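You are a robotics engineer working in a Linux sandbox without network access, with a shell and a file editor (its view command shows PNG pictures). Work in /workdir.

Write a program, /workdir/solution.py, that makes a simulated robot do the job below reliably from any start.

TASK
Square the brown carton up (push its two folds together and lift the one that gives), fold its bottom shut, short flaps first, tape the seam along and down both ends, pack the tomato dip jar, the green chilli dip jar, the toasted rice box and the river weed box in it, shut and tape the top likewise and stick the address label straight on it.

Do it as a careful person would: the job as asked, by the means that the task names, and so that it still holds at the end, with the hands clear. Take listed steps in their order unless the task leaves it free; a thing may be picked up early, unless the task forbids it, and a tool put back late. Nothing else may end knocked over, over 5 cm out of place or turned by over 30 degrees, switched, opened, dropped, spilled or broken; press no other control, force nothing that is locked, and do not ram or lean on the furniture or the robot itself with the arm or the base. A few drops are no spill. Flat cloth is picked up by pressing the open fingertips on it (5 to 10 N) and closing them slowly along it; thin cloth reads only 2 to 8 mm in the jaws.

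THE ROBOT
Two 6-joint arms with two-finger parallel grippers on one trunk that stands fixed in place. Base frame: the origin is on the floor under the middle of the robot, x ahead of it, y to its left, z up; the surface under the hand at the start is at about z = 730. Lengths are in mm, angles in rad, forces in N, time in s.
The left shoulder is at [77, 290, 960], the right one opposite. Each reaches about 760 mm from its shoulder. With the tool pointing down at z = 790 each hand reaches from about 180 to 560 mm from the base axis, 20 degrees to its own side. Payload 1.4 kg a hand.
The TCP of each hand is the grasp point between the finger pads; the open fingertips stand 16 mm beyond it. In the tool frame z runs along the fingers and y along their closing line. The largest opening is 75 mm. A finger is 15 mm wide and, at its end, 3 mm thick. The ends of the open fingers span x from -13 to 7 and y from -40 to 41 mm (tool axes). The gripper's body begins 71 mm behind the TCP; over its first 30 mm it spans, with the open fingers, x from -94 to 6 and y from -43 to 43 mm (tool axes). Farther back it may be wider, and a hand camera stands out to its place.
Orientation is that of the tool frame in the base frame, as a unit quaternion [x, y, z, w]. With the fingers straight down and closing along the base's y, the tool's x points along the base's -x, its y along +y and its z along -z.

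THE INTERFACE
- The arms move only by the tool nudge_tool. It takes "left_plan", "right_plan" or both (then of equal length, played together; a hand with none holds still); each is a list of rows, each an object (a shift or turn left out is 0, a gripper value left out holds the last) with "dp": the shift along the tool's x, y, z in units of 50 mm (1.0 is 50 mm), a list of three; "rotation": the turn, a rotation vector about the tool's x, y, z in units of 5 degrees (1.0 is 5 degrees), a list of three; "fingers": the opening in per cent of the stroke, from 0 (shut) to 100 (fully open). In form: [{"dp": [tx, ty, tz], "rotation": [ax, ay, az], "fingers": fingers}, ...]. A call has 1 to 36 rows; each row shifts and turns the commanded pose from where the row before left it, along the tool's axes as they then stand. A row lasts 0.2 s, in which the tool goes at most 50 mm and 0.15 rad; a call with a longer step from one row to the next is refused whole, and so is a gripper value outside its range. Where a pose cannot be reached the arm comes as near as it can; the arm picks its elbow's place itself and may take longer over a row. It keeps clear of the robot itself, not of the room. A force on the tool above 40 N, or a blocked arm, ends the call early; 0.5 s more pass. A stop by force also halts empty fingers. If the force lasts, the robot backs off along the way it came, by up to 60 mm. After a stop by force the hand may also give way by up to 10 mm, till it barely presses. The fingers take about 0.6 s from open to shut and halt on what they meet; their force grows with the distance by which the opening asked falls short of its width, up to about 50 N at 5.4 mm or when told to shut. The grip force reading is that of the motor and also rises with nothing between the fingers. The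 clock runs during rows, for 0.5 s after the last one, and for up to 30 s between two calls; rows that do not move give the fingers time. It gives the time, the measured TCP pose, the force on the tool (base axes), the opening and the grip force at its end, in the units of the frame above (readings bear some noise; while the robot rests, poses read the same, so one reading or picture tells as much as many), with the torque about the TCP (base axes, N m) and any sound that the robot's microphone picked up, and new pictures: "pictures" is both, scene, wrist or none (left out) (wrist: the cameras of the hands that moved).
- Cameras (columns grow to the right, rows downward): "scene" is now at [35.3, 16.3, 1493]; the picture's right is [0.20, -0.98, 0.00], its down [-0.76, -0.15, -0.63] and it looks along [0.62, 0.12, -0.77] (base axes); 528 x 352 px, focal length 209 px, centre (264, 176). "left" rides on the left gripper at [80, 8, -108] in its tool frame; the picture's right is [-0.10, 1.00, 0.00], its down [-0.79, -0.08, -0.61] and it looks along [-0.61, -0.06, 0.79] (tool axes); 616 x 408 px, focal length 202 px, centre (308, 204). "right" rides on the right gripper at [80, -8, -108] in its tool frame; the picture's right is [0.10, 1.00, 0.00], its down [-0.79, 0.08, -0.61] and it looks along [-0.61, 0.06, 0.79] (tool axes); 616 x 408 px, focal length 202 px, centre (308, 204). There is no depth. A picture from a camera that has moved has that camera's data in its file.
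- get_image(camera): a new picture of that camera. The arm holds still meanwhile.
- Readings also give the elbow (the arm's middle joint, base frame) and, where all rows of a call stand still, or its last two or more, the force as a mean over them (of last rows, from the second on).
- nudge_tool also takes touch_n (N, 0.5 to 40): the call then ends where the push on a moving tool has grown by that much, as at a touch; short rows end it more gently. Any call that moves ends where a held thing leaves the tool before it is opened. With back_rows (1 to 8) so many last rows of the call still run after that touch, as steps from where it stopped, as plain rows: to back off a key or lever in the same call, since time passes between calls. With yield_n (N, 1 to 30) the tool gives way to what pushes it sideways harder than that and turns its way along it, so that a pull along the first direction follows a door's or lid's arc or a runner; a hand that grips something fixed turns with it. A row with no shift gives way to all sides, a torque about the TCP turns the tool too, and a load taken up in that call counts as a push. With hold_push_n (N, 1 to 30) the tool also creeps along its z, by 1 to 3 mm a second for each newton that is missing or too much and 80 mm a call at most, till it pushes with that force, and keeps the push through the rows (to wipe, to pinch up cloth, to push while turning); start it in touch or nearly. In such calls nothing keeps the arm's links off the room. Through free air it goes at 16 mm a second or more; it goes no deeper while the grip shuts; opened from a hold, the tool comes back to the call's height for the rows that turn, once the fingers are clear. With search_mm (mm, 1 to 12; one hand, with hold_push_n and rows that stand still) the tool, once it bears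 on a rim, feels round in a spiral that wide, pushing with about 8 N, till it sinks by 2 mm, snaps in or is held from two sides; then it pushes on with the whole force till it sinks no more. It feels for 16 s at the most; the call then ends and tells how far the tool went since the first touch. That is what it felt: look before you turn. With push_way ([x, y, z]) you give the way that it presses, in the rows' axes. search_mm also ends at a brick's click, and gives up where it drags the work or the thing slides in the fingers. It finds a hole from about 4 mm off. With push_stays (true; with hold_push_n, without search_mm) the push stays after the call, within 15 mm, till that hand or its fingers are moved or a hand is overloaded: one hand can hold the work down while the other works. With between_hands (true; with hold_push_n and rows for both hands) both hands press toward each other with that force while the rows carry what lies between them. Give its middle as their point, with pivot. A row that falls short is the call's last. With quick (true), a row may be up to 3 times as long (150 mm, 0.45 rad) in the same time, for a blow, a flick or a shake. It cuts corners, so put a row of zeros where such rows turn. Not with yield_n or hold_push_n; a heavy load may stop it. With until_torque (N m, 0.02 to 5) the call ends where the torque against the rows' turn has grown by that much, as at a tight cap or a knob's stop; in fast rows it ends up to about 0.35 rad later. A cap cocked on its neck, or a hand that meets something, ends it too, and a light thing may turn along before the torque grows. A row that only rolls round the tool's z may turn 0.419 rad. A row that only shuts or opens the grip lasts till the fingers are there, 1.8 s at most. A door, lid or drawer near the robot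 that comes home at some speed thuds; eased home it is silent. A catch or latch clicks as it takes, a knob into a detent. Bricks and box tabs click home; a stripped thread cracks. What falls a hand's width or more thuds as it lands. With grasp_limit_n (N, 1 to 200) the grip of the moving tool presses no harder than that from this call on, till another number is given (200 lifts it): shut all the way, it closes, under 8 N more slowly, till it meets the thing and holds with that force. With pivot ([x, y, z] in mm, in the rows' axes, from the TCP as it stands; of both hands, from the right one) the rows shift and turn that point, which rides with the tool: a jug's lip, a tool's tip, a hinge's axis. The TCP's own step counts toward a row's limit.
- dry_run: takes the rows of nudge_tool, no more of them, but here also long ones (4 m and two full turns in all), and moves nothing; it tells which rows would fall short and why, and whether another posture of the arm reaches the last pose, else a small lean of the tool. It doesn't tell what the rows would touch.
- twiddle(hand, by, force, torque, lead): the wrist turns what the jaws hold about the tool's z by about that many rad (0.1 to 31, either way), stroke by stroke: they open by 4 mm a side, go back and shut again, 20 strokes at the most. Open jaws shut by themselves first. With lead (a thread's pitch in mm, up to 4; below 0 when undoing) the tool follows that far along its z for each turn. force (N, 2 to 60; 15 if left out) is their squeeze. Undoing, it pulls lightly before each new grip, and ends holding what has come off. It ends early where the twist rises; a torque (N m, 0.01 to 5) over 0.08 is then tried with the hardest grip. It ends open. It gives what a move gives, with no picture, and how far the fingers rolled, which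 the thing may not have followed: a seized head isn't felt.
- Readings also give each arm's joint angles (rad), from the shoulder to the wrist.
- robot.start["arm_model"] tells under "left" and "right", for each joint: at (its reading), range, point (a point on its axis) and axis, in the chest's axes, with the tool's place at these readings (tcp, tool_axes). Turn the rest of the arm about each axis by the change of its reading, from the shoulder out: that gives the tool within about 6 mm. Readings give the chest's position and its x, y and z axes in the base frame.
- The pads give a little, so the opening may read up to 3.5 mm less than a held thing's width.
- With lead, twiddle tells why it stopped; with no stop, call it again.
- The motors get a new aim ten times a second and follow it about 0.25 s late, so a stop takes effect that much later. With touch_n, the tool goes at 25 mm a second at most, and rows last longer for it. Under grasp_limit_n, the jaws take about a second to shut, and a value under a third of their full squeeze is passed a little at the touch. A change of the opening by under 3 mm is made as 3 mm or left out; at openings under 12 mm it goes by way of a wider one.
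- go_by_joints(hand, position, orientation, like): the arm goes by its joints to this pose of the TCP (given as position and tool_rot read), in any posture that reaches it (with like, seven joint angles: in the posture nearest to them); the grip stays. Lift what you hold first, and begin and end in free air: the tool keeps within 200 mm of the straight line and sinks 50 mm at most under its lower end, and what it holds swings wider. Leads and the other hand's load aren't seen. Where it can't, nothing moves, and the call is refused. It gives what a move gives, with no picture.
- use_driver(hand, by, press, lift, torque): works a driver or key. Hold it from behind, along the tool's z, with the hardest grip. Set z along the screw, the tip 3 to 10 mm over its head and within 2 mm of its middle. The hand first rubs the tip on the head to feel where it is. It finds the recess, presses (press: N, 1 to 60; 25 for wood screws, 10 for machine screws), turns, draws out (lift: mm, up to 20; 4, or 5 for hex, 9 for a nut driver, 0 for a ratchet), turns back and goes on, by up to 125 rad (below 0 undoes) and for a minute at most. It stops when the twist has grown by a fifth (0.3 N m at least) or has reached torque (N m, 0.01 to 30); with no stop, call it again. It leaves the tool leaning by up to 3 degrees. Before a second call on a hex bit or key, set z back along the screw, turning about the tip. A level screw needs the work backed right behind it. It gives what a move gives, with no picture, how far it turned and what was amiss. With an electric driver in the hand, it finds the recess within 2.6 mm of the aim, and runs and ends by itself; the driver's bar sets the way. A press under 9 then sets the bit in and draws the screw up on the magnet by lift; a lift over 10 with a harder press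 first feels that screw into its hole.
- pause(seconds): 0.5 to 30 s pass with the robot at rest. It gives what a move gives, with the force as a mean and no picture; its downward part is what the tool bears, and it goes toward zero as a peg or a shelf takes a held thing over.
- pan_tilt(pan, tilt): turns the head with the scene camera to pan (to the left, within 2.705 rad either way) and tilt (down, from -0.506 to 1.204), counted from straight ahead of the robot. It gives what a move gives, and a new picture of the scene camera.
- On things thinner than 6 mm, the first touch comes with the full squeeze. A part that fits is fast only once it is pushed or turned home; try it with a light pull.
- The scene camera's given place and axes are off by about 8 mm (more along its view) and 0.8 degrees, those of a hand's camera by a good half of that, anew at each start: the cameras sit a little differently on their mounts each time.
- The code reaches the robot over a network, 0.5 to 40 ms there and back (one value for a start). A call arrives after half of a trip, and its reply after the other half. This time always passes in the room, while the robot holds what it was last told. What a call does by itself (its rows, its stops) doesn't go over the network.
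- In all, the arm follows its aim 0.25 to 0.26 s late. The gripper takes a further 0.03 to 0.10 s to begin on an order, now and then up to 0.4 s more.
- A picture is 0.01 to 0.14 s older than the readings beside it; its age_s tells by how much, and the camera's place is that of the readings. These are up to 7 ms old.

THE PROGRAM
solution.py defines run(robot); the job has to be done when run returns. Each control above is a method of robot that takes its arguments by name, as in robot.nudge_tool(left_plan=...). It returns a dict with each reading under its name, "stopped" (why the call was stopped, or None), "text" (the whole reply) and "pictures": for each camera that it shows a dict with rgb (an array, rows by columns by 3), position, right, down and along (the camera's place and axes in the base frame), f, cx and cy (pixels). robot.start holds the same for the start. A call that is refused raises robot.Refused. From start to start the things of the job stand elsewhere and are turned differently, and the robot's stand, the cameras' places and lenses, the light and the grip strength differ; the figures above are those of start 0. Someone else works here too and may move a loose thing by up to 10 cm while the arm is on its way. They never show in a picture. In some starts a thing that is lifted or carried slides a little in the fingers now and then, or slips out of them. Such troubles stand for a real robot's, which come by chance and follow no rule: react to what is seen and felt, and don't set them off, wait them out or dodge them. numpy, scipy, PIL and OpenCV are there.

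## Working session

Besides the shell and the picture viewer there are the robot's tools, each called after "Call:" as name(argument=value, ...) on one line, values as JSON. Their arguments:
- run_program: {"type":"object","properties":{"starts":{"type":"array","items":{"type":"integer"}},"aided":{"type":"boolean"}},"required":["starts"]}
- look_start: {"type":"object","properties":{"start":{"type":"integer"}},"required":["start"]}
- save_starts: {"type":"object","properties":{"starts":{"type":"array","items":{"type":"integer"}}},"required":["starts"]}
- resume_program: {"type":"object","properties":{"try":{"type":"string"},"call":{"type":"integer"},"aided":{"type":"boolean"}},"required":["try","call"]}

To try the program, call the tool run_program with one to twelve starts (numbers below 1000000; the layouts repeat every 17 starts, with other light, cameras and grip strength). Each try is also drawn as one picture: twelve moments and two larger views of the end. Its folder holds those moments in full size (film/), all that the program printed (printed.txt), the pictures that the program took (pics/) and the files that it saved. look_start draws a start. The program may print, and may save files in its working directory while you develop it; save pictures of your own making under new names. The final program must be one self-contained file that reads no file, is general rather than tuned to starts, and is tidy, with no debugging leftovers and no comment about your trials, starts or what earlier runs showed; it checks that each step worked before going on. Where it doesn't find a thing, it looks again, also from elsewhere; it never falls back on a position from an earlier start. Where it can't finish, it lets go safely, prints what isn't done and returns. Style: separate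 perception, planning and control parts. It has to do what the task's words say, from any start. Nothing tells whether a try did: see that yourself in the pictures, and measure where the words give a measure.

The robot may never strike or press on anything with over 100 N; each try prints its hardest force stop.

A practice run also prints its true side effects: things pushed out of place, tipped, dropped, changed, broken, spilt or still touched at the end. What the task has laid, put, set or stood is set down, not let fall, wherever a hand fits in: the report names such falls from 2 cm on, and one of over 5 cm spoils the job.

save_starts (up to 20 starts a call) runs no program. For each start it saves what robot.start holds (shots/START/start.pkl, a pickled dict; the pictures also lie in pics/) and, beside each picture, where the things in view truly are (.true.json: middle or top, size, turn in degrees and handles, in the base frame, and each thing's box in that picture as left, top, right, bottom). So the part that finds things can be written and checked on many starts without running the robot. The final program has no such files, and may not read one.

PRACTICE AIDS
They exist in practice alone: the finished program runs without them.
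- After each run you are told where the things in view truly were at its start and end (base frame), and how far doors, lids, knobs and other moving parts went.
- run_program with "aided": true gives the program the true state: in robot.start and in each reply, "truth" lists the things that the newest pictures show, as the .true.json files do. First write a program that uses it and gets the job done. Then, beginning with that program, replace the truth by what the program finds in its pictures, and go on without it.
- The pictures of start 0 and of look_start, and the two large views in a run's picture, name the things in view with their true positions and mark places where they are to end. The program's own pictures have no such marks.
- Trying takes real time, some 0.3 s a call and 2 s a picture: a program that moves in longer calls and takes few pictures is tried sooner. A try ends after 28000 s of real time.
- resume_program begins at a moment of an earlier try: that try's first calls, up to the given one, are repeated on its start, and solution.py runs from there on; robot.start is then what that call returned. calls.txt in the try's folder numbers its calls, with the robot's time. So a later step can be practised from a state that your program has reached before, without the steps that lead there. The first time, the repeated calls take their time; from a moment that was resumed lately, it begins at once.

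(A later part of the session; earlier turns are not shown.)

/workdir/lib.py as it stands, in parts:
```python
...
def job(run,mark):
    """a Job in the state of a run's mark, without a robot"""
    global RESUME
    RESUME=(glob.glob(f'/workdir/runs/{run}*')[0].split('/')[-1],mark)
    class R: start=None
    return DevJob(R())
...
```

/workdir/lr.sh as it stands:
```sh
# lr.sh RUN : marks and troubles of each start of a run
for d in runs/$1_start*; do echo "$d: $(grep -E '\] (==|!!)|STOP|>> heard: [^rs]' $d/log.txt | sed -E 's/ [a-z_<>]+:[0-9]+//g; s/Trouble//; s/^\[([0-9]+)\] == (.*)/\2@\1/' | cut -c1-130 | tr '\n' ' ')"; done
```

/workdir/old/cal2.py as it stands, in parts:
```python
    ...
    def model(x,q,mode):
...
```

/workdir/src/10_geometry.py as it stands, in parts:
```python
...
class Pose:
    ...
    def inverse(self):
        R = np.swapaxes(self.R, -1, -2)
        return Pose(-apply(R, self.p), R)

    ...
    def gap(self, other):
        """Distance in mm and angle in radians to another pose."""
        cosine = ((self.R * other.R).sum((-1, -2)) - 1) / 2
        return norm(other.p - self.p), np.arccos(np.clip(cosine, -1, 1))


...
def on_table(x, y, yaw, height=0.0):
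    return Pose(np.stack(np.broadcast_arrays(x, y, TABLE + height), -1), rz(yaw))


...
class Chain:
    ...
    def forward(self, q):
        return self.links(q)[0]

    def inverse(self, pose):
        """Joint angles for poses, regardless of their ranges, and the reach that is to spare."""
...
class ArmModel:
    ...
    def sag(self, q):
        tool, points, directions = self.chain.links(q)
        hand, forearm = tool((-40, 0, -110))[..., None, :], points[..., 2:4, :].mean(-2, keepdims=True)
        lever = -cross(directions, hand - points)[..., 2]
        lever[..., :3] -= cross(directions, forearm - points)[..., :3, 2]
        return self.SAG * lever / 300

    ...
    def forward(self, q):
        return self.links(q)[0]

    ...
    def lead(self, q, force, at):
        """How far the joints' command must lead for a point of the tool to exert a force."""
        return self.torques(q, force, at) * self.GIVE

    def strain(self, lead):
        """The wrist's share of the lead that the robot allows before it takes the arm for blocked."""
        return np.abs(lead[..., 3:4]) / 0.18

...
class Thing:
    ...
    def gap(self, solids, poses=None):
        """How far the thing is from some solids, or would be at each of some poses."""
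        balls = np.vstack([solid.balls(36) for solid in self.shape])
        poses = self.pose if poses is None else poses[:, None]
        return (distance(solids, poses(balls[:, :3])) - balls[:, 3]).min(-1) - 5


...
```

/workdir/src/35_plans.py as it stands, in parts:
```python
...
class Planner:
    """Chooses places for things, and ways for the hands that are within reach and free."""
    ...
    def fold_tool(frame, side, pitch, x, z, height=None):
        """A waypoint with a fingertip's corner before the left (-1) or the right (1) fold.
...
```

Call:
run_program(starts=[3,7,9,11], aided=true)

```text
start 3: the program ran to its end; ended at 246 s after 197 calls; force stops 0; side effects: none; picture: runs/111_start3/film.png
truly, at the start (base frame, mm): tomato dip jar middle [425.0, 74.0, 763.0], turned -155.0 degrees; brown carton inside top [481.0, -142.0, 808.0], turned -83.0 degrees; green chilli dip jar middle [373.0, 153.0, 763.0], turned 174.0 degrees; toasted rice box middle [674.0, -26.0, 750.0], turned 97.0 degrees; river weed box middle [474.0, 148.0, 747.0], turned -88.0 degrees; address label middle [617.0, 96.0, 805.0], turned -82.0 degrees; brown carton left bottom flap middle [438.0, -117.0, 738.0], turned to 0.0 degrees (shut 90.0, open 0.0); brown carton front bottom flap middle [437.0, -147.0, 732.0], turned to 0.0 degrees (shut 90.0, open 0.0); copper die middle [466.0, 280.0, 742.0], turned -90.0 degrees; brown carton back bottom flap middle [455.0, -296.0, 741.0], turned to 0.0 degrees (shut 90.0, open 0.0); brown carton left wall middle [520.0, -107.0, 738.0], turned to 2.0 degrees (shut 90.0, open 0.0); brass die middle [466.0, 360.0, 742.0], turned -90.0 degrees; brown carton back wall middle [541.0, -286.0, 741.0],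 turned to 178.0 degrees (shut 90.0, open 0.0); hand wheel middle [561.0, 280.0, 737.0], turned -90.0 degrees; brown carton left top flap middle [602.0, -97.0, 738.0], turned to 0.0 degrees (shut 90.0, open 0.0); label feeder middle [642.0, 100.0, 767.0], turned -82.0 degrees
truly, at the end (base frame, mm): brown carton middle [401.0, -159.0, 732.0], turned -83.0 degrees; tomato dip jar middle [357.0, -515.0, 763.0], turned -157.0 degrees; green chilli dip jar middle [373.0, 153.0, 763.0], turned 174.0 degrees; toasted rice box middle [469.0, -547.0, 750.0], turned 99.0 degrees; river weed box middle [474.0, 148.0, 747.0], turned -88.0 degrees; address label middle [617.0, 96.0, 805.0], turned -82.0 degrees; black die middle [466.0, 440.0, 742.0], turned -90.0 degrees; brass die middle [466.0, 360.0, 742.0], turned -90.0 degrees; copper die middle [466.0, 280.0, 742.0], turned -90.0 degrees; brown carton right bottom flap middle [332.0, -273.0, 809.0], turned to 0.0 degrees (shut 90.0, open 0.0); wing nut middle [561.0, 440.0, 740.0], turned -90.0 degrees; wing nut middle [561.0, 365.0, 740.0], turned -90.0 degrees; noodle press base middle [518.0, 630.0, 818.0], turned -90.0 degrees; hand wheel middle [561.0, 280.0, 737.0], turned -90.0 degrees; brown carton back bottom flap middle [315.0, -165.0, 885.0], turned to 0.0 degrees (shut 90.0, open 0.0)
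truly, parts that move: brown carton left bottom flap turns from 90 (shut) to 0 (open) degrees: 0 at the start, 0 to 0 on the way, 0 at the end; brown carton front bottom flap turns from 90 (shut) to 0 (open) degrees: 0 at the start, 0 to 0.1 on the way, 0.1 at the end; brown carton back bottom flap turns from 90 (shut) to 0 (open) degrees: 0 at the start, 0 to 0 on the way, 0 at the end; brown carton left wall turns from 90 (shut) to 0 (open) degrees: 2 at the start, 2 to 135.1 on the way, 91.7 at the end; brown carton back wall turns from 90 (shut) to 0 (open) degrees: 178 at the start, 45 to 178 on the way, 88.3 at the end; brown carton left top flap turns from 90 (shut) to 0 (open) degrees: 0 at the start, 0 to 0.3 on the way, 0.3 at the end; brown carton back top flap turns from 90 (shut) to 0 (open) degrees: 0 at the start, 0 to 0 on the way, 0 at the end; brown carton front top flap turns from 90 (shut) to 0 (open) degrees: 0 at the start, 0 to 0.2 on the way, 0.2 at the end
Trouble with the step 'stand it bottom up': no way was found to stand the carton up
Trouble with the step 'stand it bottom up': no way was found to stand the carton up
Trouble with the step 'stand it bottom up': no way was found to stand the carton up
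Trouble with the step 'stand it bottom up': no way was found to stand the carton up
[197] undone ['stand it bottom up', 'fold its bottom', 'tape its bottom', 'turn it over', 'pack the tomato dip jar', 'pack the green chilli dip jar', 'pack the toasted rice box', 'pack the river weed box', 'fold its top', 'tape its top', 'lay the label on it', 'press the label on']
calls 197

start 7: the program ran to its end; ended at 328 s after 252 calls; force stops 0; side effects: none; picture: runs/111_start7/film.png
truly, at the start (base frame, mm): brown carton middle [448.0, -171.0, 732.0], turned -102.0 degrees; tomato dip jar middle [390.0, 7.0, 763.0], turned -179.0 degrees; brown carton inside top [406.0, -163.0, 808.0], turned -102.0 degrees; green chilli dip jar middle [409.0, 99.0, 763.0], turned 19.0 degrees; toasted rice box middle [584.0, -31.0, 750.0], turned -93.0 degrees; river weed box middle [537.0, 59.0, 747.0], turned 116.0 degrees; address label middle [644.0, 84.0, 805.0], turned -97.0 degrees; brown carton left bottom flap middle [373.0, -126.0, 738.0], turned to 0.0 degrees (shut 90.0, open 0.0); brown carton front bottom flap middle [363.0, -154.0, 732.0], turned to 0.0 degrees (shut 90.0, open 0.0); copper die middle [466.0, 230.0, 742.0], turned -90.0 degrees; brown carton back bottom flap middle [333.0, -301.0, 741.0], turned to 0.0 degrees (shut 90.0, open 0.0); brown carton left wall middle [454.0, -142.0, 738.0], turned to 2.0 degrees (shut 90.0, open 0.0); brass die middle [466.0, 310.0, 742.0], turned -90.0 degrees; brown carton back wall middle [418.0, -318.0, 741.0], turned to 178.0 degrees (shut 90.0, open 0.0); hand wheel middle [561.0, 230.0, 737.0], turned -90.0 degrees; brown carton left top flap middle [534.0, -158.0, 738.0], turned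 to 0.0 degrees (shut 90.0, open 0.0)
truly, at the end (base frame, mm): brown carton middle [443.0, -177.0, 732.0], turned -101.0 degrees; tomato dip jar middle [483.0, 114.0, 763.0], turned -179.0 degrees; brown carton inside top [401.0, -169.0, 808.0], turned -101.0 degrees; green chilli dip jar middle [409.0, 99.0, 763.0], turned 19.0 degrees; toasted rice box middle [380.0, 10.0, 750.0], turned -123.0 degrees; river weed box middle [337.0, 103.0, 747.0], turned 175.0 degrees; address label middle [644.0, 84.0, 805.0], turned -97.0 degrees; black die middle [466.0, 390.0, 742.0], turned -90.0 degrees; brass die middle [466.0, 310.0, 742.0], turned -90.0 degrees; copper die middle [466.0, 230.0, 742.0], turned -90.0 degrees; brown carton back bottom flap middle [329.0, -308.0, 741.0], turned to 0.0 degrees (shut 90.0, open 0.0); noodle press base middle [518.0, 580.0, 818.0], turned -90.0 degrees; wing nut middle [561.0, 390.0, 740.0], turned -90.0 degrees; brown carton right wall middle [408.0, -354.0, 734.0], turned to 2.0 degrees (shut 90.0, open 0.0); wing nut middle [561.0, 315.0, 740.0], turned -90.0 degrees; brown carton back wall middle [414.0, -325.0, 741.0], turned to 178.0 degrees (shut 90.0, open 0.0)
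truly, parts that move: brown carton left bottom flap turns from 90 (shut) to 0 (open) degrees: 0 at the start, 0 to 0 on the way, 0 at the end; brown carton front bottom flap turns from 90 (shut) to 0 (open) degrees: 0 at the start, 0 to 0 on the way, 0 at the end; brown carton back bottom flap turns from 90 (shut) to 0 (open) degrees: 0 at the start, 0 to 0 on the way, 0 at the end; brown carton left wall turns from 90 (shut) to 0 (open) degrees: 2 at the start, 2 to 8.1 on the way, 2 at the end; brown carton back wall turns from 90 (shut) to 0 (open) degrees: 178 at the start, 171.9 to 178 on the way, 178 at the end; brown carton left top flap turns from 90 (shut) to 0 (open) degrees: 0 at the start, 0 to 0 on the way, 0 at the end; brown carton front top flap turns from 90 (shut) to 0 (open) degrees: 0 at the start, 0 to 0 on the way, 0 at the end; brown carton back top flap turns from 90 (shut) to 0 (open) degrees: 0 at the start, 0 to 0 on the way, 0 at the end
Trouble with the step 'square the carton up': a move ended early: stopped in row 1 (left hand): the arm was blocked (hand on something outside); the commanded pose is now the measured one
Trouble with the step 'square the carton up': a move ended early: stopped in row 1 (left hand): the arm was blocked (hand on something outside); the commanded pose is now the measured one
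Trouble with the step 'square the carton up': a move ended early: stopped in row 1 (left hand): the arm was blocked (hand on something outside); the commanded pose is now the measured one
Trouble with the step 'square the carton up': a move ended early: stopped in row 1 (left hand): the arm was blocked; the commanded pose is now the measured one
[252] undone ['square the carton up', 'stand it bottom up', 'fold its bottom', 'tape its bottom', 'turn it over', 'pack the tomato dip jar', 'pack the green chilli dip jar', 'pack the toasted rice box', 'pack the river weed box', 'fold its top', 'tape its top', 'lay the label on it', 'press the label on']
calls 252

start 9: the program ran to its end; ended at 337 s after 285 calls; force stops 0; side effects: none; picture: runs/111_start9/film.png
truly, at the start (base frame, mm): brown carton middle [495.0, -106.0, 732.0], turned -90.0 degrees; tomato dip jar middle [373.0, 111.0, 763.0], turned -58.0 degrees; brown carton inside top [453.0, -106.0, 808.0], turned -90.0 degrees; green chilli dip jar middle [665.0, 9.0, 763.0], turned 110.0 degrees; toasted rice box middle [557.0, 68.0, 750.0], turned 3.0 degrees; river weed box middle [488.0, 149.0, 747.0], turned -91.0 degrees; address label middle [660.0, 124.0, 805.0], turned -90.0 degrees; black die middle [466.0, 440.0, 742.0], turned -90.0 degrees; brass die middle [466.0, 360.0, 742.0], turned -90.0 degrees; brown carton left bottom flap middle [413.0, -76.0, 738.0], turned to 0.0 degrees (shut 90.0, open 0.0); brown carton front bottom flap middle [409.0, -106.0, 732.0], turned to 0.0 degrees (shut 90.0, open 0.0); copper die middle [466.0, 280.0, 742.0], turned -90.0 degrees; brown carton back bottom flap middle [409.0, -256.0, 741.0], turned to 0.0 degrees (shut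 90.0, open 0.0); brown carton left wall middle [495.0, -76.0, 738.0], turned to 2.0 degrees (shut 90.0, open 0.0); wing nut middle [561.0, 440.0, 740.0], turned -90.0 degrees; noodle press base middle [518.0, 630.0, 818.0], turned -90.0 degrees
truly, at the end (base frame, mm): brown carton middle [496.0, -104.0, 732.0], turned -92.0 degrees; tomato dip jar middle [373.0, 111.0, 763.0], turned -58.0 degrees; brown carton inside top [454.0, -102.0, 808.0], turned -92.0 degrees; green chilli dip jar middle [411.0, 178.0, 763.0], turned 110.0 degrees; toasted rice box middle [439.0, 66.0, 750.0], turned -26.0 degrees; river weed box middle [548.0, 147.0, 747.0], turned -92.0 degrees; address label middle [660.0, 124.0, 805.0], turned -90.0 degrees; black die middle [466.0, 440.0, 742.0], turned -90.0 degrees; brass die middle [466.0, 360.0, 742.0], turned -90.0 degrees; copper die middle [466.0, 280.0, 742.0], turned -90.0 degrees; wing nut middle [561.0, 440.0, 740.0], turned -90.0 degrees; wing nut middle [561.0, 365.0, 740.0], turned -90.0 degrees; noodle press base middle [518.0, 630.0, 818.0], turned -90.0 degrees; hand wheel middle [561.0, 280.0, 737.0], turned -90.0 degrees
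truly, parts that move: brown carton left bottom flap turns from 90 (shut) to 0 (open) degrees: 0 at the start, 0 to 0 on the way, 0 at the end; brown carton front bottom flap turns from 90 (shut) to 0 (open) degrees: 0 at the start, 0 to 0 on the way, 0 at the end; brown carton back bottom flap turns from 90 (shut) to 0 (open) degrees: 0 at the start, 0 to 0.1 on the way, 0.1 at the end; brown carton left wall turns from 90 (shut) to 0 (open) degrees: 2 at the start, 2 to 14.7 on the way, 2 at the end; brown carton back wall turns from 90 (shut) to 0 (open) degrees: 178 at the start, 165.3 to 178 on the way, 178 at the end; brown carton back top flap turns from 90 (shut) to 0 (open) degrees: 0 at the start, 0 to 0 on the way, 0 at the end; brown carton front top flap turns from 90 (shut) to 0 (open) degrees: 0 at the start, 0 to 0 on the way, 0 at the end; brown carton right bottom flap turns from 90 (shut) to 0 (open) degrees: -0 at the start, -0 to -0 on the way, -0 at the end
Trouble with the step 'square the carton up': the fold did not give
Trouble with the step 'square the carton up': the fold did not give
Trouble with the step 'square the carton up': the fold did not give
Trouble with the step 'square the carton up': the fold did not give
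[285] undone ['square the carton up', 'stand it bottom up', 'fold its bottom', 'tape its bottom', 'turn it over', 'pack the tomato dip jar', 'pack the green chilli dip jar', 'pack the toasted rice box', 'pack the river weed box', 'fold its top', 'tape its top', 'lay the label on it', 'press the label on']
calls 285

start 11: the program ran to its end; ended at 1780 s after 1384 calls; force stops 1, the hardest at 40 N; side effects: none; picture: runs/111_start11/film.png
truly, at the start (base frame, mm): brown carton middle [400.0, -66.0, 732.0], turned -88.0 degrees; tomato dip jar middle [496.0, 73.0, 763.0], turned 179.0 degrees; brown carton inside top [358.0, -68.0, 808.0], turned -88.0 degrees; green chilli dip jar middle [398.0, 101.0, 763.0], turned 28.0 degrees; toasted rice box middle [643.0, -155.0, 750.0], turned -161.0 degrees; river weed box middle [568.0, 162.0, 747.0], turned 66.0 degrees; address label middle [669.0, 131.0, 805.0], turned -85.0 degrees; brown carton back bottom flap middle [319.0, -219.0, 741.0], turned to 0.0 degrees (shut 90.0, open 0.0); brown carton front bottom flap middle [314.0, -69.0, 732.0], turned to 0.0 degrees (shut 90.0, open 0.0); brown carton left bottom flap middle [316.0, -39.0, 738.0], turned to 0.0 degrees (shut 90.0, open 0.0); brown carton back wall middle [405.0, -216.0, 741.0], turned to 178.0 degrees (shut 90.0, open 0.0); brown carton left wall middle [399.0, -36.0, 738.0], turned to 2.0 degrees (shut 90.0, open 0.0); brown carton back top flap middle [492.0, -213.0, 741.0], turned to 0.0 degrees (shut 90.0, open 0.0); black die middle [466.0, 440.0, 742.0], turned -90.0 degrees; brown carton front top flap middle [486.0, -63.0, 732.0], turned to 0.0 degrees (shut 90.0, open 0.0); brown carton left top flap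 middle [481.0, -33.0, 738.0], turned to 0.0 degrees (shut 90.0, open 0.0)
truly, at the end (base frame, mm): brown carton middle [546.0, -83.0, 780.0], turned -51.0 degrees; toasted rice box middle [516.0, -104.0, 757.0], turned -139.0 degrees; river weed box middle [479.0, -142.0, 755.0], turned -140.0 degrees; address label middle [669.0, 131.0, 805.0], turned -85.0 degrees; black die middle [466.0, 440.0, 742.0], turned -90.0 degrees; brass die middle [466.0, 360.0, 742.0], turned -90.0 degrees; copper die middle [466.0, 280.0, 742.0], turned -90.0 degrees; wing nut middle [561.0, 440.0, 740.0], turned -90.0 degrees; wing nut middle [561.0, 365.0, 740.0], turned -90.0 degrees; noodle press base middle [518.0, 630.0, 818.0], turned -90.0 degrees; hand wheel middle [561.0, 280.0, 737.0], turned -90.0 degrees
truly, parts that move: brown carton back bottom flap turns from 90 (shut) to 0 (open) degrees: 0 at the start, -27 to 90.3 on the way, 90 at the end; brown carton front bottom flap turns from 90 (shut) to 0 (open) degrees: 0 at the start, -2 to 90.3 on the way, 90 at the end; brown carton left bottom flap turns from 90 (shut) to 0 (open) degrees: 0 at the start, 0 to 103.2 on the way, 89.7 at the end; brown carton back wall turns from 90 (shut) to 0 (open) degrees: 178 at the start, 45 to 178 on the way, 90.1 at the end; brown carton left wall turns from 90 (shut) to 0 (open) degrees: 2 at the start, 2 to 135 on the way, 89.9 at the end; brown carton back top flap turns from 90 (shut) to 0 (open) degrees: 0 at the start, -19.8 to 90.3 on the way, 52.5 at the end; brown carton front top flap turns from 90 (shut) to 0 (open) degrees: 0 at the start, -8.5 to 90.3 on the way, 52.4 at the end; brown carton left top flap turns from 90 (shut) to 0 (open) degrees: 0 at the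 start, 0 to 100.6 on the way, 87.1 at the end
Trouble with the step 'tape its bottom': the tape on the bottom has a gap
Trouble with the step 'pack the river weed box': a move ended early: stopped in row 1 (right hand): the force on the tool passed its limit at 40 N (the readings are from after the stop); the commanded pose is now the measured one
Trouble with the step 'tape its top': the roller left its way
Trouble with the step 'tape its top': the roller left its way
Trouble with the step 'tape its top': the roller left its way
Trouble with the step 'tape its top': the roller left its way
[1384] undone ['tape its top', 'lay the label on it', 'press the label on']
calls 1384
```

```bash
cd /workdir; ./lr.sh 111
```

```text
runs/111_start11: survey@55 square@182 up1@217 fold1@311 [446] !! tape1 ('the tape on the bottom has a gap') tape1@598 up2@643 tomato@701 chilli@754 rice@806 [856]    STOP stopped in row 1 (right hand): the force on the tool passed its limit at 40 N (the readings are from after the stop) [856] !! weed ('a move ended early: stopped in row 1 (right hand): the force on the tool passed its limit at 40 N (the readings ar weed@923 fold2@1016 [1074] !! tape2 ('the roller left its way') [1171] !! tape2 ('the roller left its way') [1269] !! tape2 ('the roller left its way') [1343] !! tape2 ('the roller left its way') 
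runs/111_start3: survey@55 square@167 [167] !! up1 ('no way was found to stand the carton up') [174] !! up1 ('no way was found to stand the carton up') [181] !! up1 ('no way was found to stand the carton up') [188] !! up1 ('no way was found to stand the carton up') 
runs/111_start7: survey@56 [140]    STOP stopped in row 1 (left hand): the arm was blocked (hand on something outside); the commanded pose is now the measure [140] !! square ('a move ended early: stopped in row 1 (left hand): the arm was blocked (hand on something outside); the commanded [171]    STOP stopped in row 1 (left hand): the arm was blocked (hand on something outside); the commanded pose is now the measure [171] !! square ('a move ended early: stopped in row 1 (left hand): the arm was blocked (hand on something outside); the commanded [203]    STOP stopped in row 1 (left hand): the arm was blocked (hand on something outside); the commanded pose is now the measure [203] !! square ('a move ended early: stopped in row 1 (left hand): the arm was blocked (hand on something outside); the commanded [239]    STOP stopped in row 1 (left hand): the arm was blocked; the commanded pose is now the measured one [239] !! square ('a move ended early: stopped in row 1 (left hand): the arm was blocked; the commanded pose is now the measured on 
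runs/111_start9: survey@56 [133] !! square ('the fold did not give') [177] !! square ('the fold did not give') [225] !! square ('the fold did not give') [272] !! square ('the fold did not give') 
```

```bash
cd /workdir && sed -n '/^\[12[0-9]\] plan fold_pitches/,/^\[140\] !!/p' runs/111_start7/log.txt | cut -c1-190 | tail -22; echo; sed -n '/^\[10[0-9]\] plan fold_pitches/,/^\[133\] !!/p' runs/111_start9/log.txt | cut -c1-190 | tail -36
```

```text
[120] plan fold_pitches 0.0s 0.0 0.0
[121]      R [ 134. -566.  985.] lag[-2.  1.  0.] w59.3
[122]      L [466. -54. 750.] lag[-0. -2. -3.] w0.0
[124]      R [ 381. -446.  752.] lag[ 1.  1. -3.] w19.1
[127] find ['left', 'right'] carton [ 442. -176.  811.] yaw -102 Y[ 98. -21.  -0.] sh 2  | moved [-2. -2. -0.] | TRUE carton [ 448. -171.  809.] yaw -102 Y[ 98. -20.   0.] sh 2 
[128]      L [465. -56. 749.] lag[-2. -1. -2.] w0.0 R [ 381. -446.  751.] lag[-1.  0. -1.] w17.3
[129]      L [462. -56. 745.] lag[ 1. -1.  2.] w0.0 R [ 380. -446.  750.] lag[-0. -1. -0.] w17.3
[130]      L [464. -57. 747.] lag[-1. -0. -1.] w0.0
[131]      L [463. -58. 746.] lag[1. 1. 1.] w0.0
[132]      L [461. -56. 728.] lag[ 2. -1. -0.] p[-0. -0. -1.] F[-1.  2.  3.] w0.0 R [ 379. -446.  737.] lag[ 1. -0. -6.] p[-0. -0. -1.] F[ 0. -1.  5.] w17.2
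[133]      L [459. -73. 728.] lag[ 2.  3. -0.] p[-0. -1. -1.] F[-3.  3.  1.] w0.0 R [ 382. -433.  736.] lag[ 0. -1.  0.] p[ 0.  1. -2.] F[-0. -2.  2.] w17.2
[134]      L [460. -73. 728.] lag[ 0. -0. -0.] p[-1. -3. -1.] F[2. 4. 2.] w0.0 R [ 382. -433.  736.] lag[1. 0. 0.] p[ 1.  3. -0.] F[-0. -4.  2.] w17.0
[135]      L [460. -71. 727.] lag[ 0. -2.  1.] p[-1. -7. -1.] F[-3.  9.  2.] w0.0 R [ 382. -434.  738.] lag[1. 2. 7.] p[ 1.  7. -0.] F[-1. -8. -2.] w16.7
[136]      L [461. -70. 727.] lag[-1. -3.  1.] p[ -2. -10.  -1.] F[ 0. 13.  1.] w0.0 J0.14@4 R [ 383. -435.  745.] lag[-0.  4.  7.] p[ 2. 10. -1.] F[ -2. -11.  -1.] w16.4 J0.15@4
[137]      L [461. -70. 728.] lag[-1. -3.  0.] p[ -2. -11.  -1.] F[ 1. 13.  1.] w0.0 J0.17@4 R [ 384. -436.  746.] lag[-1.  5.  6.] p[ 2. 11. -1.] F[ -2. -12.  -0.] w16.3 J0.18@4
[138]      L [462. -69. 728.] lag[-1. -4.  1.] p[ -3. -13.  -1.] F[ 5. 13.  1.] w0.0 J0.19@4 R [ 384. -436.  747.] lag[-1.  5.  6.] p[ 3. 13. -1.] F[ -3. -14.   0.] w16.2 J0.20@4
[139]      L [462. -68. 727.] lag[-1. -4.  1.] p[ -3. -14.  -1.] F[ 6. 14. -0.] w0.0 J0.21@4 R [ 384. -437.  748.] lag[-1.  6.  6.] p[ 3. 14. -1.] F[ -2. -16.   0.] w16.0 J0.23@4
[140]    STOP stopped in row 1 (left hand): the arm was blocked (hand on something outside); the commanded pose is now the measured one
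[140]      L [459. -73. 728.] lag[0. 0. 0.] w0.0 R [ 385. -440.  745.] lag[0. 0. 0.] w17.3
[140] !! square Trouble('a move ended early: stopped in row 1 (left hand): the arm was blocked (hand on something outside); the commanded pose is now the measured one square_up:2660 square:2

[104] plan fold_pitches 0.0s 0.0 16.0
[105]      L [488.  17. 750.] lag[ 1. -2. -3.] w0.0
[106]      R [ 490. -382.  755.] lag[-3. -1. -4.] w15.7
[109] find ['left', 'right'] carton [ 489. -106.  811.] yaw -90 Y[100.  -0.  -0.] sh 2  | moved [-3. -1. -0.] | TRUE carton [ 495. -106.  809.] yaw -90 Y[100.  -0.  -0.] sh 2 
[110]      L [484.  16. 746.] lag[ 1. -1.  0.] w0.0 R [ 488. -383.  754.] lag[-3. -1. -3.] w15.7
[111]      L [485.  14. 747.] lag[ 0.  0. -0.] w0.0 R [ 485. -383.  752.] lag[ 0. -1. -1.] w15.7
[112]      R [ 485. -383.  752.] lag[ 0. -0. -0.] w15.7
[113]      L [486.  14. 747.] lag[-0.  0. -1.] w0.0
[114]      L [485.  15. 729.] lag[ 0. -1. -1.] p[-0. -0. -1.] F[0. 1. 5.] w0.0 R [ 483. -384.  736.] lag[ 2.  1. -3.] p[-0. -0. -1.] F[ 0. -1.  4.] w15.7
[115]      L [486.  -3. 729.] lag[-1.  4. -0.] p[-0. -2. -1.] F[ 2. -0. -1.] w0.0 R [ 483. -378.  736.] lag[ 2.  8. -0.] p[-0.  1. -2.] F[-2. -2.  3.] w15.9
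[116]      L [484.  -7. 728.] lag[2. 4. 0.] p[-0. -3. -1.] F[ 2.  2. -0.] w0.0 R [ 481. -375.  736.] lag[ 4. -3.  0.] p[ 0.  3. -0.] F[-1. -1.  1.] w15.7
[117]      L [483.  -5. 728.] lag[2. 2. 1.] p[-0. -7. -1.] F[ 2.  5. -0.] w0.0 R [ 480. -376.  737.] lag[ 5. -2.  6.] p[ 0.  7. -0.] F[ 0. -6. -0.] w15.4
[118]      L [484.  -4. 728.] lag[1. 1. 1.] p[ -0. -10.  -1.] F[ 3. 10.  1.] w0.0 J0.12@4 R [ 480. -378.  744.] lag[5. 1. 8.] p[ 0. 10. -1.] F[  1. -11.  -2.] w15.1 J0.15@4
[119]      L [485.  -3. 728.] lag[1. 0. 1.] p[ -0. -12.  -1.] F[ 3. 10.  0.] w0.0 J0.15@4 R [ 478. -378.  744.] lag[7. 1. 8.] p[ 0. 12. -1.] F[ -1. -12.  -1.] w14.8 J0.17@4
[120]      L [484.  -3. 727.] lag[ 1. -0.  2.] p[ -0. -13.  -1.] F[ 0. 13.  0.] w0.0 J0.17@4 R [ 478. -378.  745.] lag[7. 2. 8.] p[ 0. 13. -1.] F[  1. -14.   0.] w14.8 J0.20@4
[121]      L [484.  -2. 727.] lag[ 2. -1.  2.] p[ -0. -15.  -1.] F[ 1. 14.  0.] w0.0 J0.19@4 R [ 478. -379.  746.] lag[7. 3. 7.] p[ 0. 15. -1.] F[  1. -15.  -0.] w14.8 J0.22@4
[122]      L [483.  -1. 726.] lag[ 2. -2.  3.] p[ -0. -16.  -1.] F[ 1. 17.  1.] w0.0 J0.21@4 R [ 478. -379.  746.] lag[7. 3. 8.] p[ 0. 16. -1.] F[  2. -17.   1.] w14.5 J0.25@4
[123]      L [484.  -1. 726.] lag[ 2. -2.  2.] p[ -0. -18.  -1.] F[ 1. 17.  0.] w0.0 J0.21@4 R [ 479. -380.  747.] lag[6. 4. 7.] p[ 0. 18. -1.] F[  1. -19.   0.] w14.5 J0.27@4
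[124]      L [483.  -1. 726.] lag[ 2. -2.  3.] p[ -0. -16.  -1.] F[-0. 16.  1.] w0.0 J0.21@4 R [ 478. -380.  748.] lag[ 7.  4. 11.] p[ 0. 16. -1.] F[  1. -17.   0.] w14.5 J0.25@4
[125]      L [484.  -1. 726.] lag[ 1. -2.  3.] p[ -0. -15.  -1.] F[ 0. 14. -0.] w0.0 J0.19@4 R [ 477. -379.  752.] lag[ 8.  4. 11.] p[ 0. 15. -1.] F[  2. -15.   2.] w14.8 J0.22@4
[126]      L [485.  -2. 726.] lag[ 1. -1.  2.] p[ -0. -13.  -1.] F[-1. 14. -1.] w0.0 J0.16@4 R [ 475. -377.  756.] lag[10.  3. 11.] p[ 0. 13. -1.] F[ -1. -12.   1.] w14.8 J0.19@4
[127]      L [485.  -4. 727.] lag[-0.  1.  2.] p[ -0. -11.  -1.] F[3. 9. 1.] w0.0 J0.14@4 R [ 476. -374.  767.] lag[ 9.  4. 10.] p[ 0. 11. -1.] F[  1. -11.   1.] w15.1 J0.16@4
[128]      L [486.  -5. 728.] lag[-0.  2.  1.] p[-0. -9. -1.] F[2. 8. 1.] w0.0 R [ 477. -372.  777.] lag[ 8.  4. 10.] p[ 0.  9. -2.] F[  2. -11.   0.] w15.1 J0.12@4
[129]      L [485.  -4. 728.] lag[-0.  1.  1.] p[-0. -7. -1.] F[ 3.  7. -0.] w0.0 R [ 481. -366.  798.] lag[4. 8. 8.] p[ 0.  7. -2.] F[ 3. -8. -0.] w15.1 J0.11@4
[130]      L [485.  -4. 727.] lag[0. 1. 1.] p[-0. -6. -1.] F[0. 4. 1.] w0.0 R [ 485. -362.  818.] lag[ 0. 19.  9.] p[ 0.  6. -2.] F[ 1. -9.  1.] w15.4 J0.11@4
[131]      L [485.  -4. 728.] lag[-0.  1.  1.] p[-0. -4. -1.] F[-1.  5.  2.] w0.0 R [ 482. -366.  800.] lag[4. 8. 6.] p[ 0.  4. -1.] F[ 1. -6.  1.] w15.4
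[132]      L [485.  -5. 728.] lag[0. 2. 1.] p[-0. -3. -1.] F[2. 2. 1.] w0.0 R [ 477. -371.  765.] lag[ 8. -2.  4.] p[ 0.  3. -0.] F[-1. -1.  0.] w15.7
[133]      L [485.  -5. 729.] lag[-0.  2.  0.] p[-0. -1. -1.] F[ 1. -0.  0.] w0.0 R [ 481. -374.  738.] lag[ 4. -4.  1.] p[ 0.  1. -0.] F[ 2. -0.  0.] w15.7
[133] !! square Trouble('the fold did not give') square_up:2660 square:2698
```

```bash
cd /workdir && awk -F'[][]' '$2>=150 && $2<=272' runs/111_start9/log.txt | grep " p\[" | sed -E 's/lag\[[^]]*\] p/p/; s/F\[[^]]*\]//g; s/w0.0//; s/ +/ /g' | cut -c1-140 | awk 'NR%2==1' | head -42; grep -n "def strain" -A8 src/10_geometry.py; grep -n "def lead" -A6 src/10_geometry.py | head -30
```

```text
[155] L [488. 14. 728.] p[-0. -0. -1.] R [ 483. -385. 735.] lag[2. 2. 2.] p[-0. -0. -1.] w10.7
[157] L [488. -6. 728.] p[-0. -4. -1.] R [ 481. -372. 735.] lag[ 4. -3. 1.] p[ 0. 3. -0.] w10.7
[159] L [489. -3. 727.] p[ -0. -10. -1.] J0.13@4 R [ 479. -374. 744.] lag[ 6. -0. 7.] p[ 0. 10. -1.] w9.9 J0.15@4
[161] L [489. -1. 727.] p[ -0. -14. -1.] J0.18@4 R [ 480. -376. 746.] lag[5. 2. 6.] p[ 0. 14. -1.] w9.6 J0.21@4
[163] L [488. -0. 726.] p[ -0. -17. -1.] J0.22@4 R [ 480. -377. 747.] lag[5. 3. 6.] p[ 0. 17. -1.] w9.6 J0.26@4
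[165] L [488. 1. 726.] p[ -0. -21. -1.] J0.23@4 R [ 480. -378. 747.] lag[5. 4. 6.] p[ 0. 21. -1.] w9.3 J0.31@4
[167] L [488. 1. 726.] p[ -0. -18. -1.] J0.22@4 R [ 480. -376. 750.] lag[5. 4. 8.] p[ 0. 18. -1.] w9.6 J0.27@4
[169] L [489. -0. 727.] p[ -0. -15. -1.] J0.19@4 R [ 478. -374. 755.] lag[7. 3. 8.] p[ 0. 15. -1.] w9.9 J0.22@4
[171] L [490. -3. 727.] p[ -0. -11. -1.] J0.14@4 R [ 481. -371. 767.] lag[ 4. 4. 10.] p[ 0. 11. -1.] w9.9 J0.16@4
[173] L [491. -4. 728.] p[-0. -7. -1.] R [ 484. -364. 797.] lag[2. 9. 8.] p[ 0. 7. -2.] w10.4 J0.11@4
[175] L [490. -4. 728.] p[-0. -4. -1.] R [ 485. -363. 803.] lag[0. 8. 2.] p[ 0. 4. -1.] w10.4
[177] L [490. -6. 729.] p[-0. -1. -1.] R [ 481. -373. 737.] lag[ 4. -2. 1.] p[ 0. 1. -0.] w10.7
[201] L [489. -3. 728.] p[-0. -2. -1.] R [ 483. -375. 737.] lag[ 0. -0. -1.] p[ 0. 1. -2.] w20.9
[203] L [488. -3. 727.] p[-0. -7. -1.] R [ 481. -376. 739.] lag[2. 2. 6.] p[ 0. 7. -0.] w20.3
[205] L [488. -0. 727.] p[ -0. -12. -1.] J0.16@4 R [ 480. -377. 747.] lag[3. 4. 6.] p[ 0. 12. -1.] w19.7 J0.18@4
[207] L [488. 1. 726.] p[ -0. -15. -1.] J0.21@4 R [ 480. -379. 748.] lag[3. 6. 6.] p[ 0. 15. -1.] w19.7 J0.24@4
[209] L [488. 2. 726.] p[ -0. -19. -1.] J0.24@4 R [ 480. -380. 749.] lag[3. 7. 6.] p[ 0. 19. -2.] w19.4 J0.29@4
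[211] L [488. 4. 726.] p[ -1. -22. -1.] J0.24@4 R [ 480. -379. 751.] lag[3. 6. 4.] p[ 1. 22. -2.] w19.1 J0.32@4
[213] L [489. 6. 726.] p[ -1. -22. -1.] J0.24@4 R [ 481. -377. 752.] lag[2. 5. 6.] p[ 1. 22. -2.] w19.1 J0.33@4
[215] L [489. 6. 726.] p[ -0. -18. -1.] J0.24@4 R [ 480. -375. 755.] lag[3. 4. 7.] p[ 0. 18. -2.] w19.4 J0.28@4
[217] L [490. 5. 726.] p[ -0. -15. -1.] J0.20@4 R [ 478. -374. 758.] lag[5. 3. 8.] p[ 0. 15. -2.] w19.7 J0.22@4
[219] L [490. 3. 727.] p[ -0. -11. -1.] J0.15@4 R [ 478. -370. 769.] lag[ 5. 3. 10.] p[ 0. 11. -2.] w20.0 J0.16@4
[221] L [491. 1. 728.] p[-0. -7. -1.] R [ 483. -364. 798.] lag[ 0. 10. 9.] p[ 0. 7. -2.] w20.3 J0.11@4
[223] L [492. 0. 729.] p[-0. -4. -1.] R [ 483. -363. 801.] lag[0. 9. 5.] p[ 0. 4. -1.] w20.6
[225] L [491. -1. 729.] p[-0. -1. -1.] R [ 480. -370. 739.] lag[ 3. -5. 1.] p[ 0. 1. -0.] w20.9
[248] L [492. -1. 729.] p[-0. -2. -1.] R [ 481. -370. 736.] lag[-0. 1. 0.] p[ 0. 1. -2.] w15.7
[250] L [492. 0. 728.] p[-0. -7. -1.] R [ 479. -370. 737.] lag[2. 1. 7.] p[ 0. 7. -0.] w15.4
[252] L [491. 3. 727.] p[ -0. -12. -1.] J0.16@4 R [ 477. -371. 744.] lag[4. 4. 8.] p[ 0. 12. -1.] w14.8 J0.19@4
[254] L [492. 4. 726.] p[ -1. -15. -1.] J0.21@4 R [ 477. -373. 745.] lag[4. 5. 7.] p[ 1. 15. -1.] w14.5 J0.24@4
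[256] L [491. 6. 725.] p[ -1. -19. -1.] J0.25@4 R [ 478. -374. 747.] lag[3. 6. 7.] p[ 1. 19. -1.] w14.2 J0.30@4
[258] L [491. 6. 726.] p[ -1. -22. -1.] J0.25@4 R [ 478. -376. 747.] lag[2. 8. 7.] p[ 1. 22. -2.] w14.2 J0.35@4
[260] L [490. 8. 724.] p[ -1. -22. -1.] J0.25@4 R [ 479. -374. 747.] lag[ 2. 7. 10.] p[ 1. 22. -2.] w14.2 J0.35@4
[262] L [491. 8. 725.] p[ -1. -18. -1.] J0.25@4 R [ 479. -372. 751.] lag[ 2. 6. 10.] p[ 1. 18. -2.] w14.5 J0.29@4
[264] L [492. 6. 726.] p[ -1. -15. -1.] J0.21@4 R [ 478. -370. 757.] lag[3. 5. 8.] p[ 1. 15. -1.] w14.8 J0.23@4
[266] L [493. 4. 727.] p[ -0. -11. -1.] J0.15@4 R [ 475. -366. 766.] lag[ 6. 5. 11.] p[ 0. 11. -1.] w15.1 J0.16@4
[268] L [493. 2. 728.] p[-0. -7. -1.] R [ 482. -360. 796.] lag[-0. 12. 10.] p[ 0. 7. -2.] w15.1 J0.12@4
[270] L [493. 2. 728.] p[-0. -4. -1.] R [ 482. -360. 801.] lag[-0. 12. 5.] p[ 0. 4. -1.] w15.4
[272] L [493. 0. 728.] p[-0. -1. -1.] R [ 479. -368. 736.] lag[ 2. -2. 2.] p[ 0. 1. -0.] w15.7
298:    def strain(self, lead):
299-        """The wrist's share of the lead that the robot allows before it takes the arm for blocked."""
300-        return np.abs(lead[..., 3:4]) / 0.18
301-
302-    def leading(self, pose, force, at):
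303-        """Where the command stands while a point of the tool at a pose exerts a force."""
304-        q = self.inverse(pose)[0]
305-        return self.forward(q + self.lead(q, force, at))
306-
294:    def lead(self, q, force, at):
295-        """How far the joints' command must lead for a point of the tool to exert a force."""
296-        return self.torques(q, force, at) * self.GIVE
297-
298-    def strain(self, lead):
299-        """The wrist's share of the lead that the robot allows before it takes the arm for blocked."""
300-        return np.abs(lead[..., 3:4]) / 0.18
--
302:    def leading(self, pose, force, at):
303-        """Where the command stands while a point of the tool at a pose exerts a force."""
304-        q = self.inverse(pose)[0]
305-        return self.forward(q + self.lead(q, force, at))
306-
307-    def stiffness(self, q, at):
308-        """Force per mm at a point of the tool."""
```

```bash
cd /workdir && sed -n '/^class ArmModel/,/^class Solid/p' src/10_geometry.py | head -75; for n in 171 203 239; do grep -B2 "^\[$n\]    STOP" runs/111_start7/log.txt | head -2 | tail -1 | cut -c1-190; done; cat > /tmp/s.py <<'E'
from lib import *
np.set_printoptions(precision=3,suppress=True)
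for run,yaw,cases in (('111_start7',-102,[('left',(461,-70),0,14.3),('left',(461,-70),0,15.4),('right',(384,-437),0,15.4)]),('111_start9',-90,[('left',(488,1),0,22),('right',(480,-378),16,22)])):
    j=job(run,'survey')
    for h,xy,pitch,F in cases:
        a=j.rig.arms[h]; side=1 if h=='right' else -1; fr=on_table(*xy,yaw); g=Planner.fold_tool(fr,side,pitch,0,3)
        q=a.model.inverse(g.to)[0]; lead=a.model.lead(q,-side*F*fr.R[:,0]-Z,g.at); lead=lead/max(1,a.model.strain(lead))
        print(run,h,F,'q',q,'lead',lead,'sag',a.model.sag(q),a.model.forward(q).gap(a.model.forward(q+lead)))
E
python - < /tmp/s.py
```

```text
class ArmModel:
    """The true arm: the chain with its calibration, its flex and its camera's mount."""
    STIFFNESS = vec(80, 80, 80, 10.5, 10.5, 10.5)
    FLEX = 0.15 / STIFFNESS
    GIVE = 1 / STIFFNESS + FLEX
    SAG = np.radians([0, 0.3, 0.4, 1.0, 1.0, 0])
    SPREAD = np.concatenate([np.radians([0.6, 0.5, 0.9, 3.5, 2.5, 1.3]), [20] * 3,
                             [3, 3, 6], np.radians([0.5] * 3)])

    def __init__(self, chain, mount):
        self.chain, self.given_mount = chain, mount
        self.calibration = np.zeros(15)

    def sag(self, q):
        tool, points, directions = self.chain.links(q)
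        hand, forearm = tool((-40, 0, -110))[..., None, :], points[..., 2:4, :].mean(-2, keepdims=True)
        lever = -cross(directions, hand - points)[..., 2]
        lever[..., :3] -= cross(directions, forearm - points)[..., :3, 2]
        return self.SAG * lever / 300

    def true_joints(self, q_read):
        return q_read + self.calibration[:6] + self.sag(q_read)

    def read_joints(self, q):
        return q - self.calibration[:6] - self.sag(q)

    def links(self, q):
        tool, points, directions = self.chain.links(q)
        shift = self.calibration[6:9]
        return tool.moved(shift), points + shift, directions

    def forward(self, q):
        return self.links(q)[0]

    def inverse(self, pose):
        """Joint angles for poses, and how far (rad) they stay within the arm's limits."""
        q, spare = self.chain.inverse(pose.moved(-self.calibration[6:9]))
        return q, np.minimum(self.margin(q), spare / 80)

    def margin(self, q):
        offset = self.calibration[:6]
        return np.minimum(q - self.chain.low - np.maximum(offset, 0),
                          self.chain.high + np.minimum(offset, 0) - q).min(-1)

    def torques(self, q, force, at=(0, 0, 0)):
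        """Joint torques with which a point of the tool exerts a force."""
        tool, points, directions = self.links(q)
        return cross(directions, tool(at)[..., None, :] - points) @ np.asarray(force, float) / 1000

    def lead(self, q, force, at):
        """How far the joints' command must lead for a point of the tool to exert a force."""
        return self.torques(q, force, at) * self.GIVE

    def strain(self, lead):
        """The wrist's share of the lead that the robot allows before it takes the arm for blocked."""
        return np.abs(lead[..., 3:4]) / 0.18

    def leading(self, pose, force, at):
        """Where the command stands while a point of the tool at a pose exerts a force."""
        q = self.inverse(pose)[0]
        return self.forward(q + self.lead(q, force, at))

    def stiffness(self, q, at):
        """Force per mm at a point of the tool."""
        levers = self.torques(q, np.eye(3), at)
        return np.linalg.inv(1000 * levers.T @ (levers * self.GIVE[:, None]))

    def mount(self, calibration=None):
        c = self.calibration if calibration is None else calibration
        return self.given_mount * Pose(c[9:12], exp_rot(c[12:15]))

    def camera(self, q_sagged, calibration):
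        tool = self.chain.forward(q_sagged + calibration[:6]).moved(calibration[6:9])
        return tool * self.mount(calibration)

[170]      L [462. -66. 727.] lag[-0. -2.  2.] p[ -4. -17.  -1.] F[ 3. 17.  2.] w0.0 J0.24@4 R [ 388. -434.  750.] lag[-2.  5.  2.] p[ 4. 17. -1.] F[ -1. -19.   0.] w10.1 J0.26@4
[202]      L [459. -76. 728.] lag[-1.  6.  1.] p[ -4. -18.  -1.] F[ 4. 16.  0.] w0.0 J0.24@4 R [ 388. -426.  753.] lag[-2. -5.  1.] p[ 4. 18. -2.] F[ -3. -18.   1.] w22.9 J0.26@4
[238]      L [454. -70. 726.] lag[ 0. -8.  3.] p[ -4. -22.  -1.] F[ 2. 19. -0.] w0.0 J0.25@4 R [ 383. -446.  751.] lag[-2.  6.  5.] p[ 4. 22. -2.] F[ -4. -21.   2.] w15.8 J0.33@4
111_start7 left 14.3 q [0.588 1.255 0.835 0.848 1.202 0.521] lead [ 0.092 -0.01  -0.02  -0.137 -0.212  0.069] sag [-0.     0.015  0.009  0.001  0.001 -0.   ] (np.float64(91.01343472736968), np.float64(0.2750588740146116))
111_start7 left 15.4 q [0.588 1.255 0.835 0.848 1.202 0.521] lead [ 0.099 -0.011 -0.022 -0.148 -0.229  0.075] sag [-0.     0.015  0.009  0.001  0.001 -0.   ] (np.float64(98.24127895217205), np.float64(0.2974711476462551))
111_start7 right 15.4 q [-0.581  0.941  1.529  0.789  1.168 -0.29 ] lead [ 0.078  0.024  0.033  0.135 -0.254  0.073] sag [ 0.     0.012  0.007 -0.001  0.001 -0.   ] (np.float64(84.91987637771905), np.float64(0.32946886830600514))
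111_start9 left 22 q [0.44  1.132 1.094 0.688 1.215 0.585] lead [ 0.098 -0.018 -0.031 -0.18  -0.237  0.08 ] sag [-0.     0.015  0.009  0.001  0.001 -0.   ] (np.float64(104.31264453354815), np.float64(0.3312858095843479))
111_start9 right 22 q [-0.402  0.922  1.515  0.577  1.062 -0.323] lead [ 0.105  0.027  0.041  0.18  -0.289  0.084] sag [ 0.     0.013  0.007  0.001  0.002 -0.   ] (np.float64(110.54550707153142), np.float64(0.41723681792065603))
```

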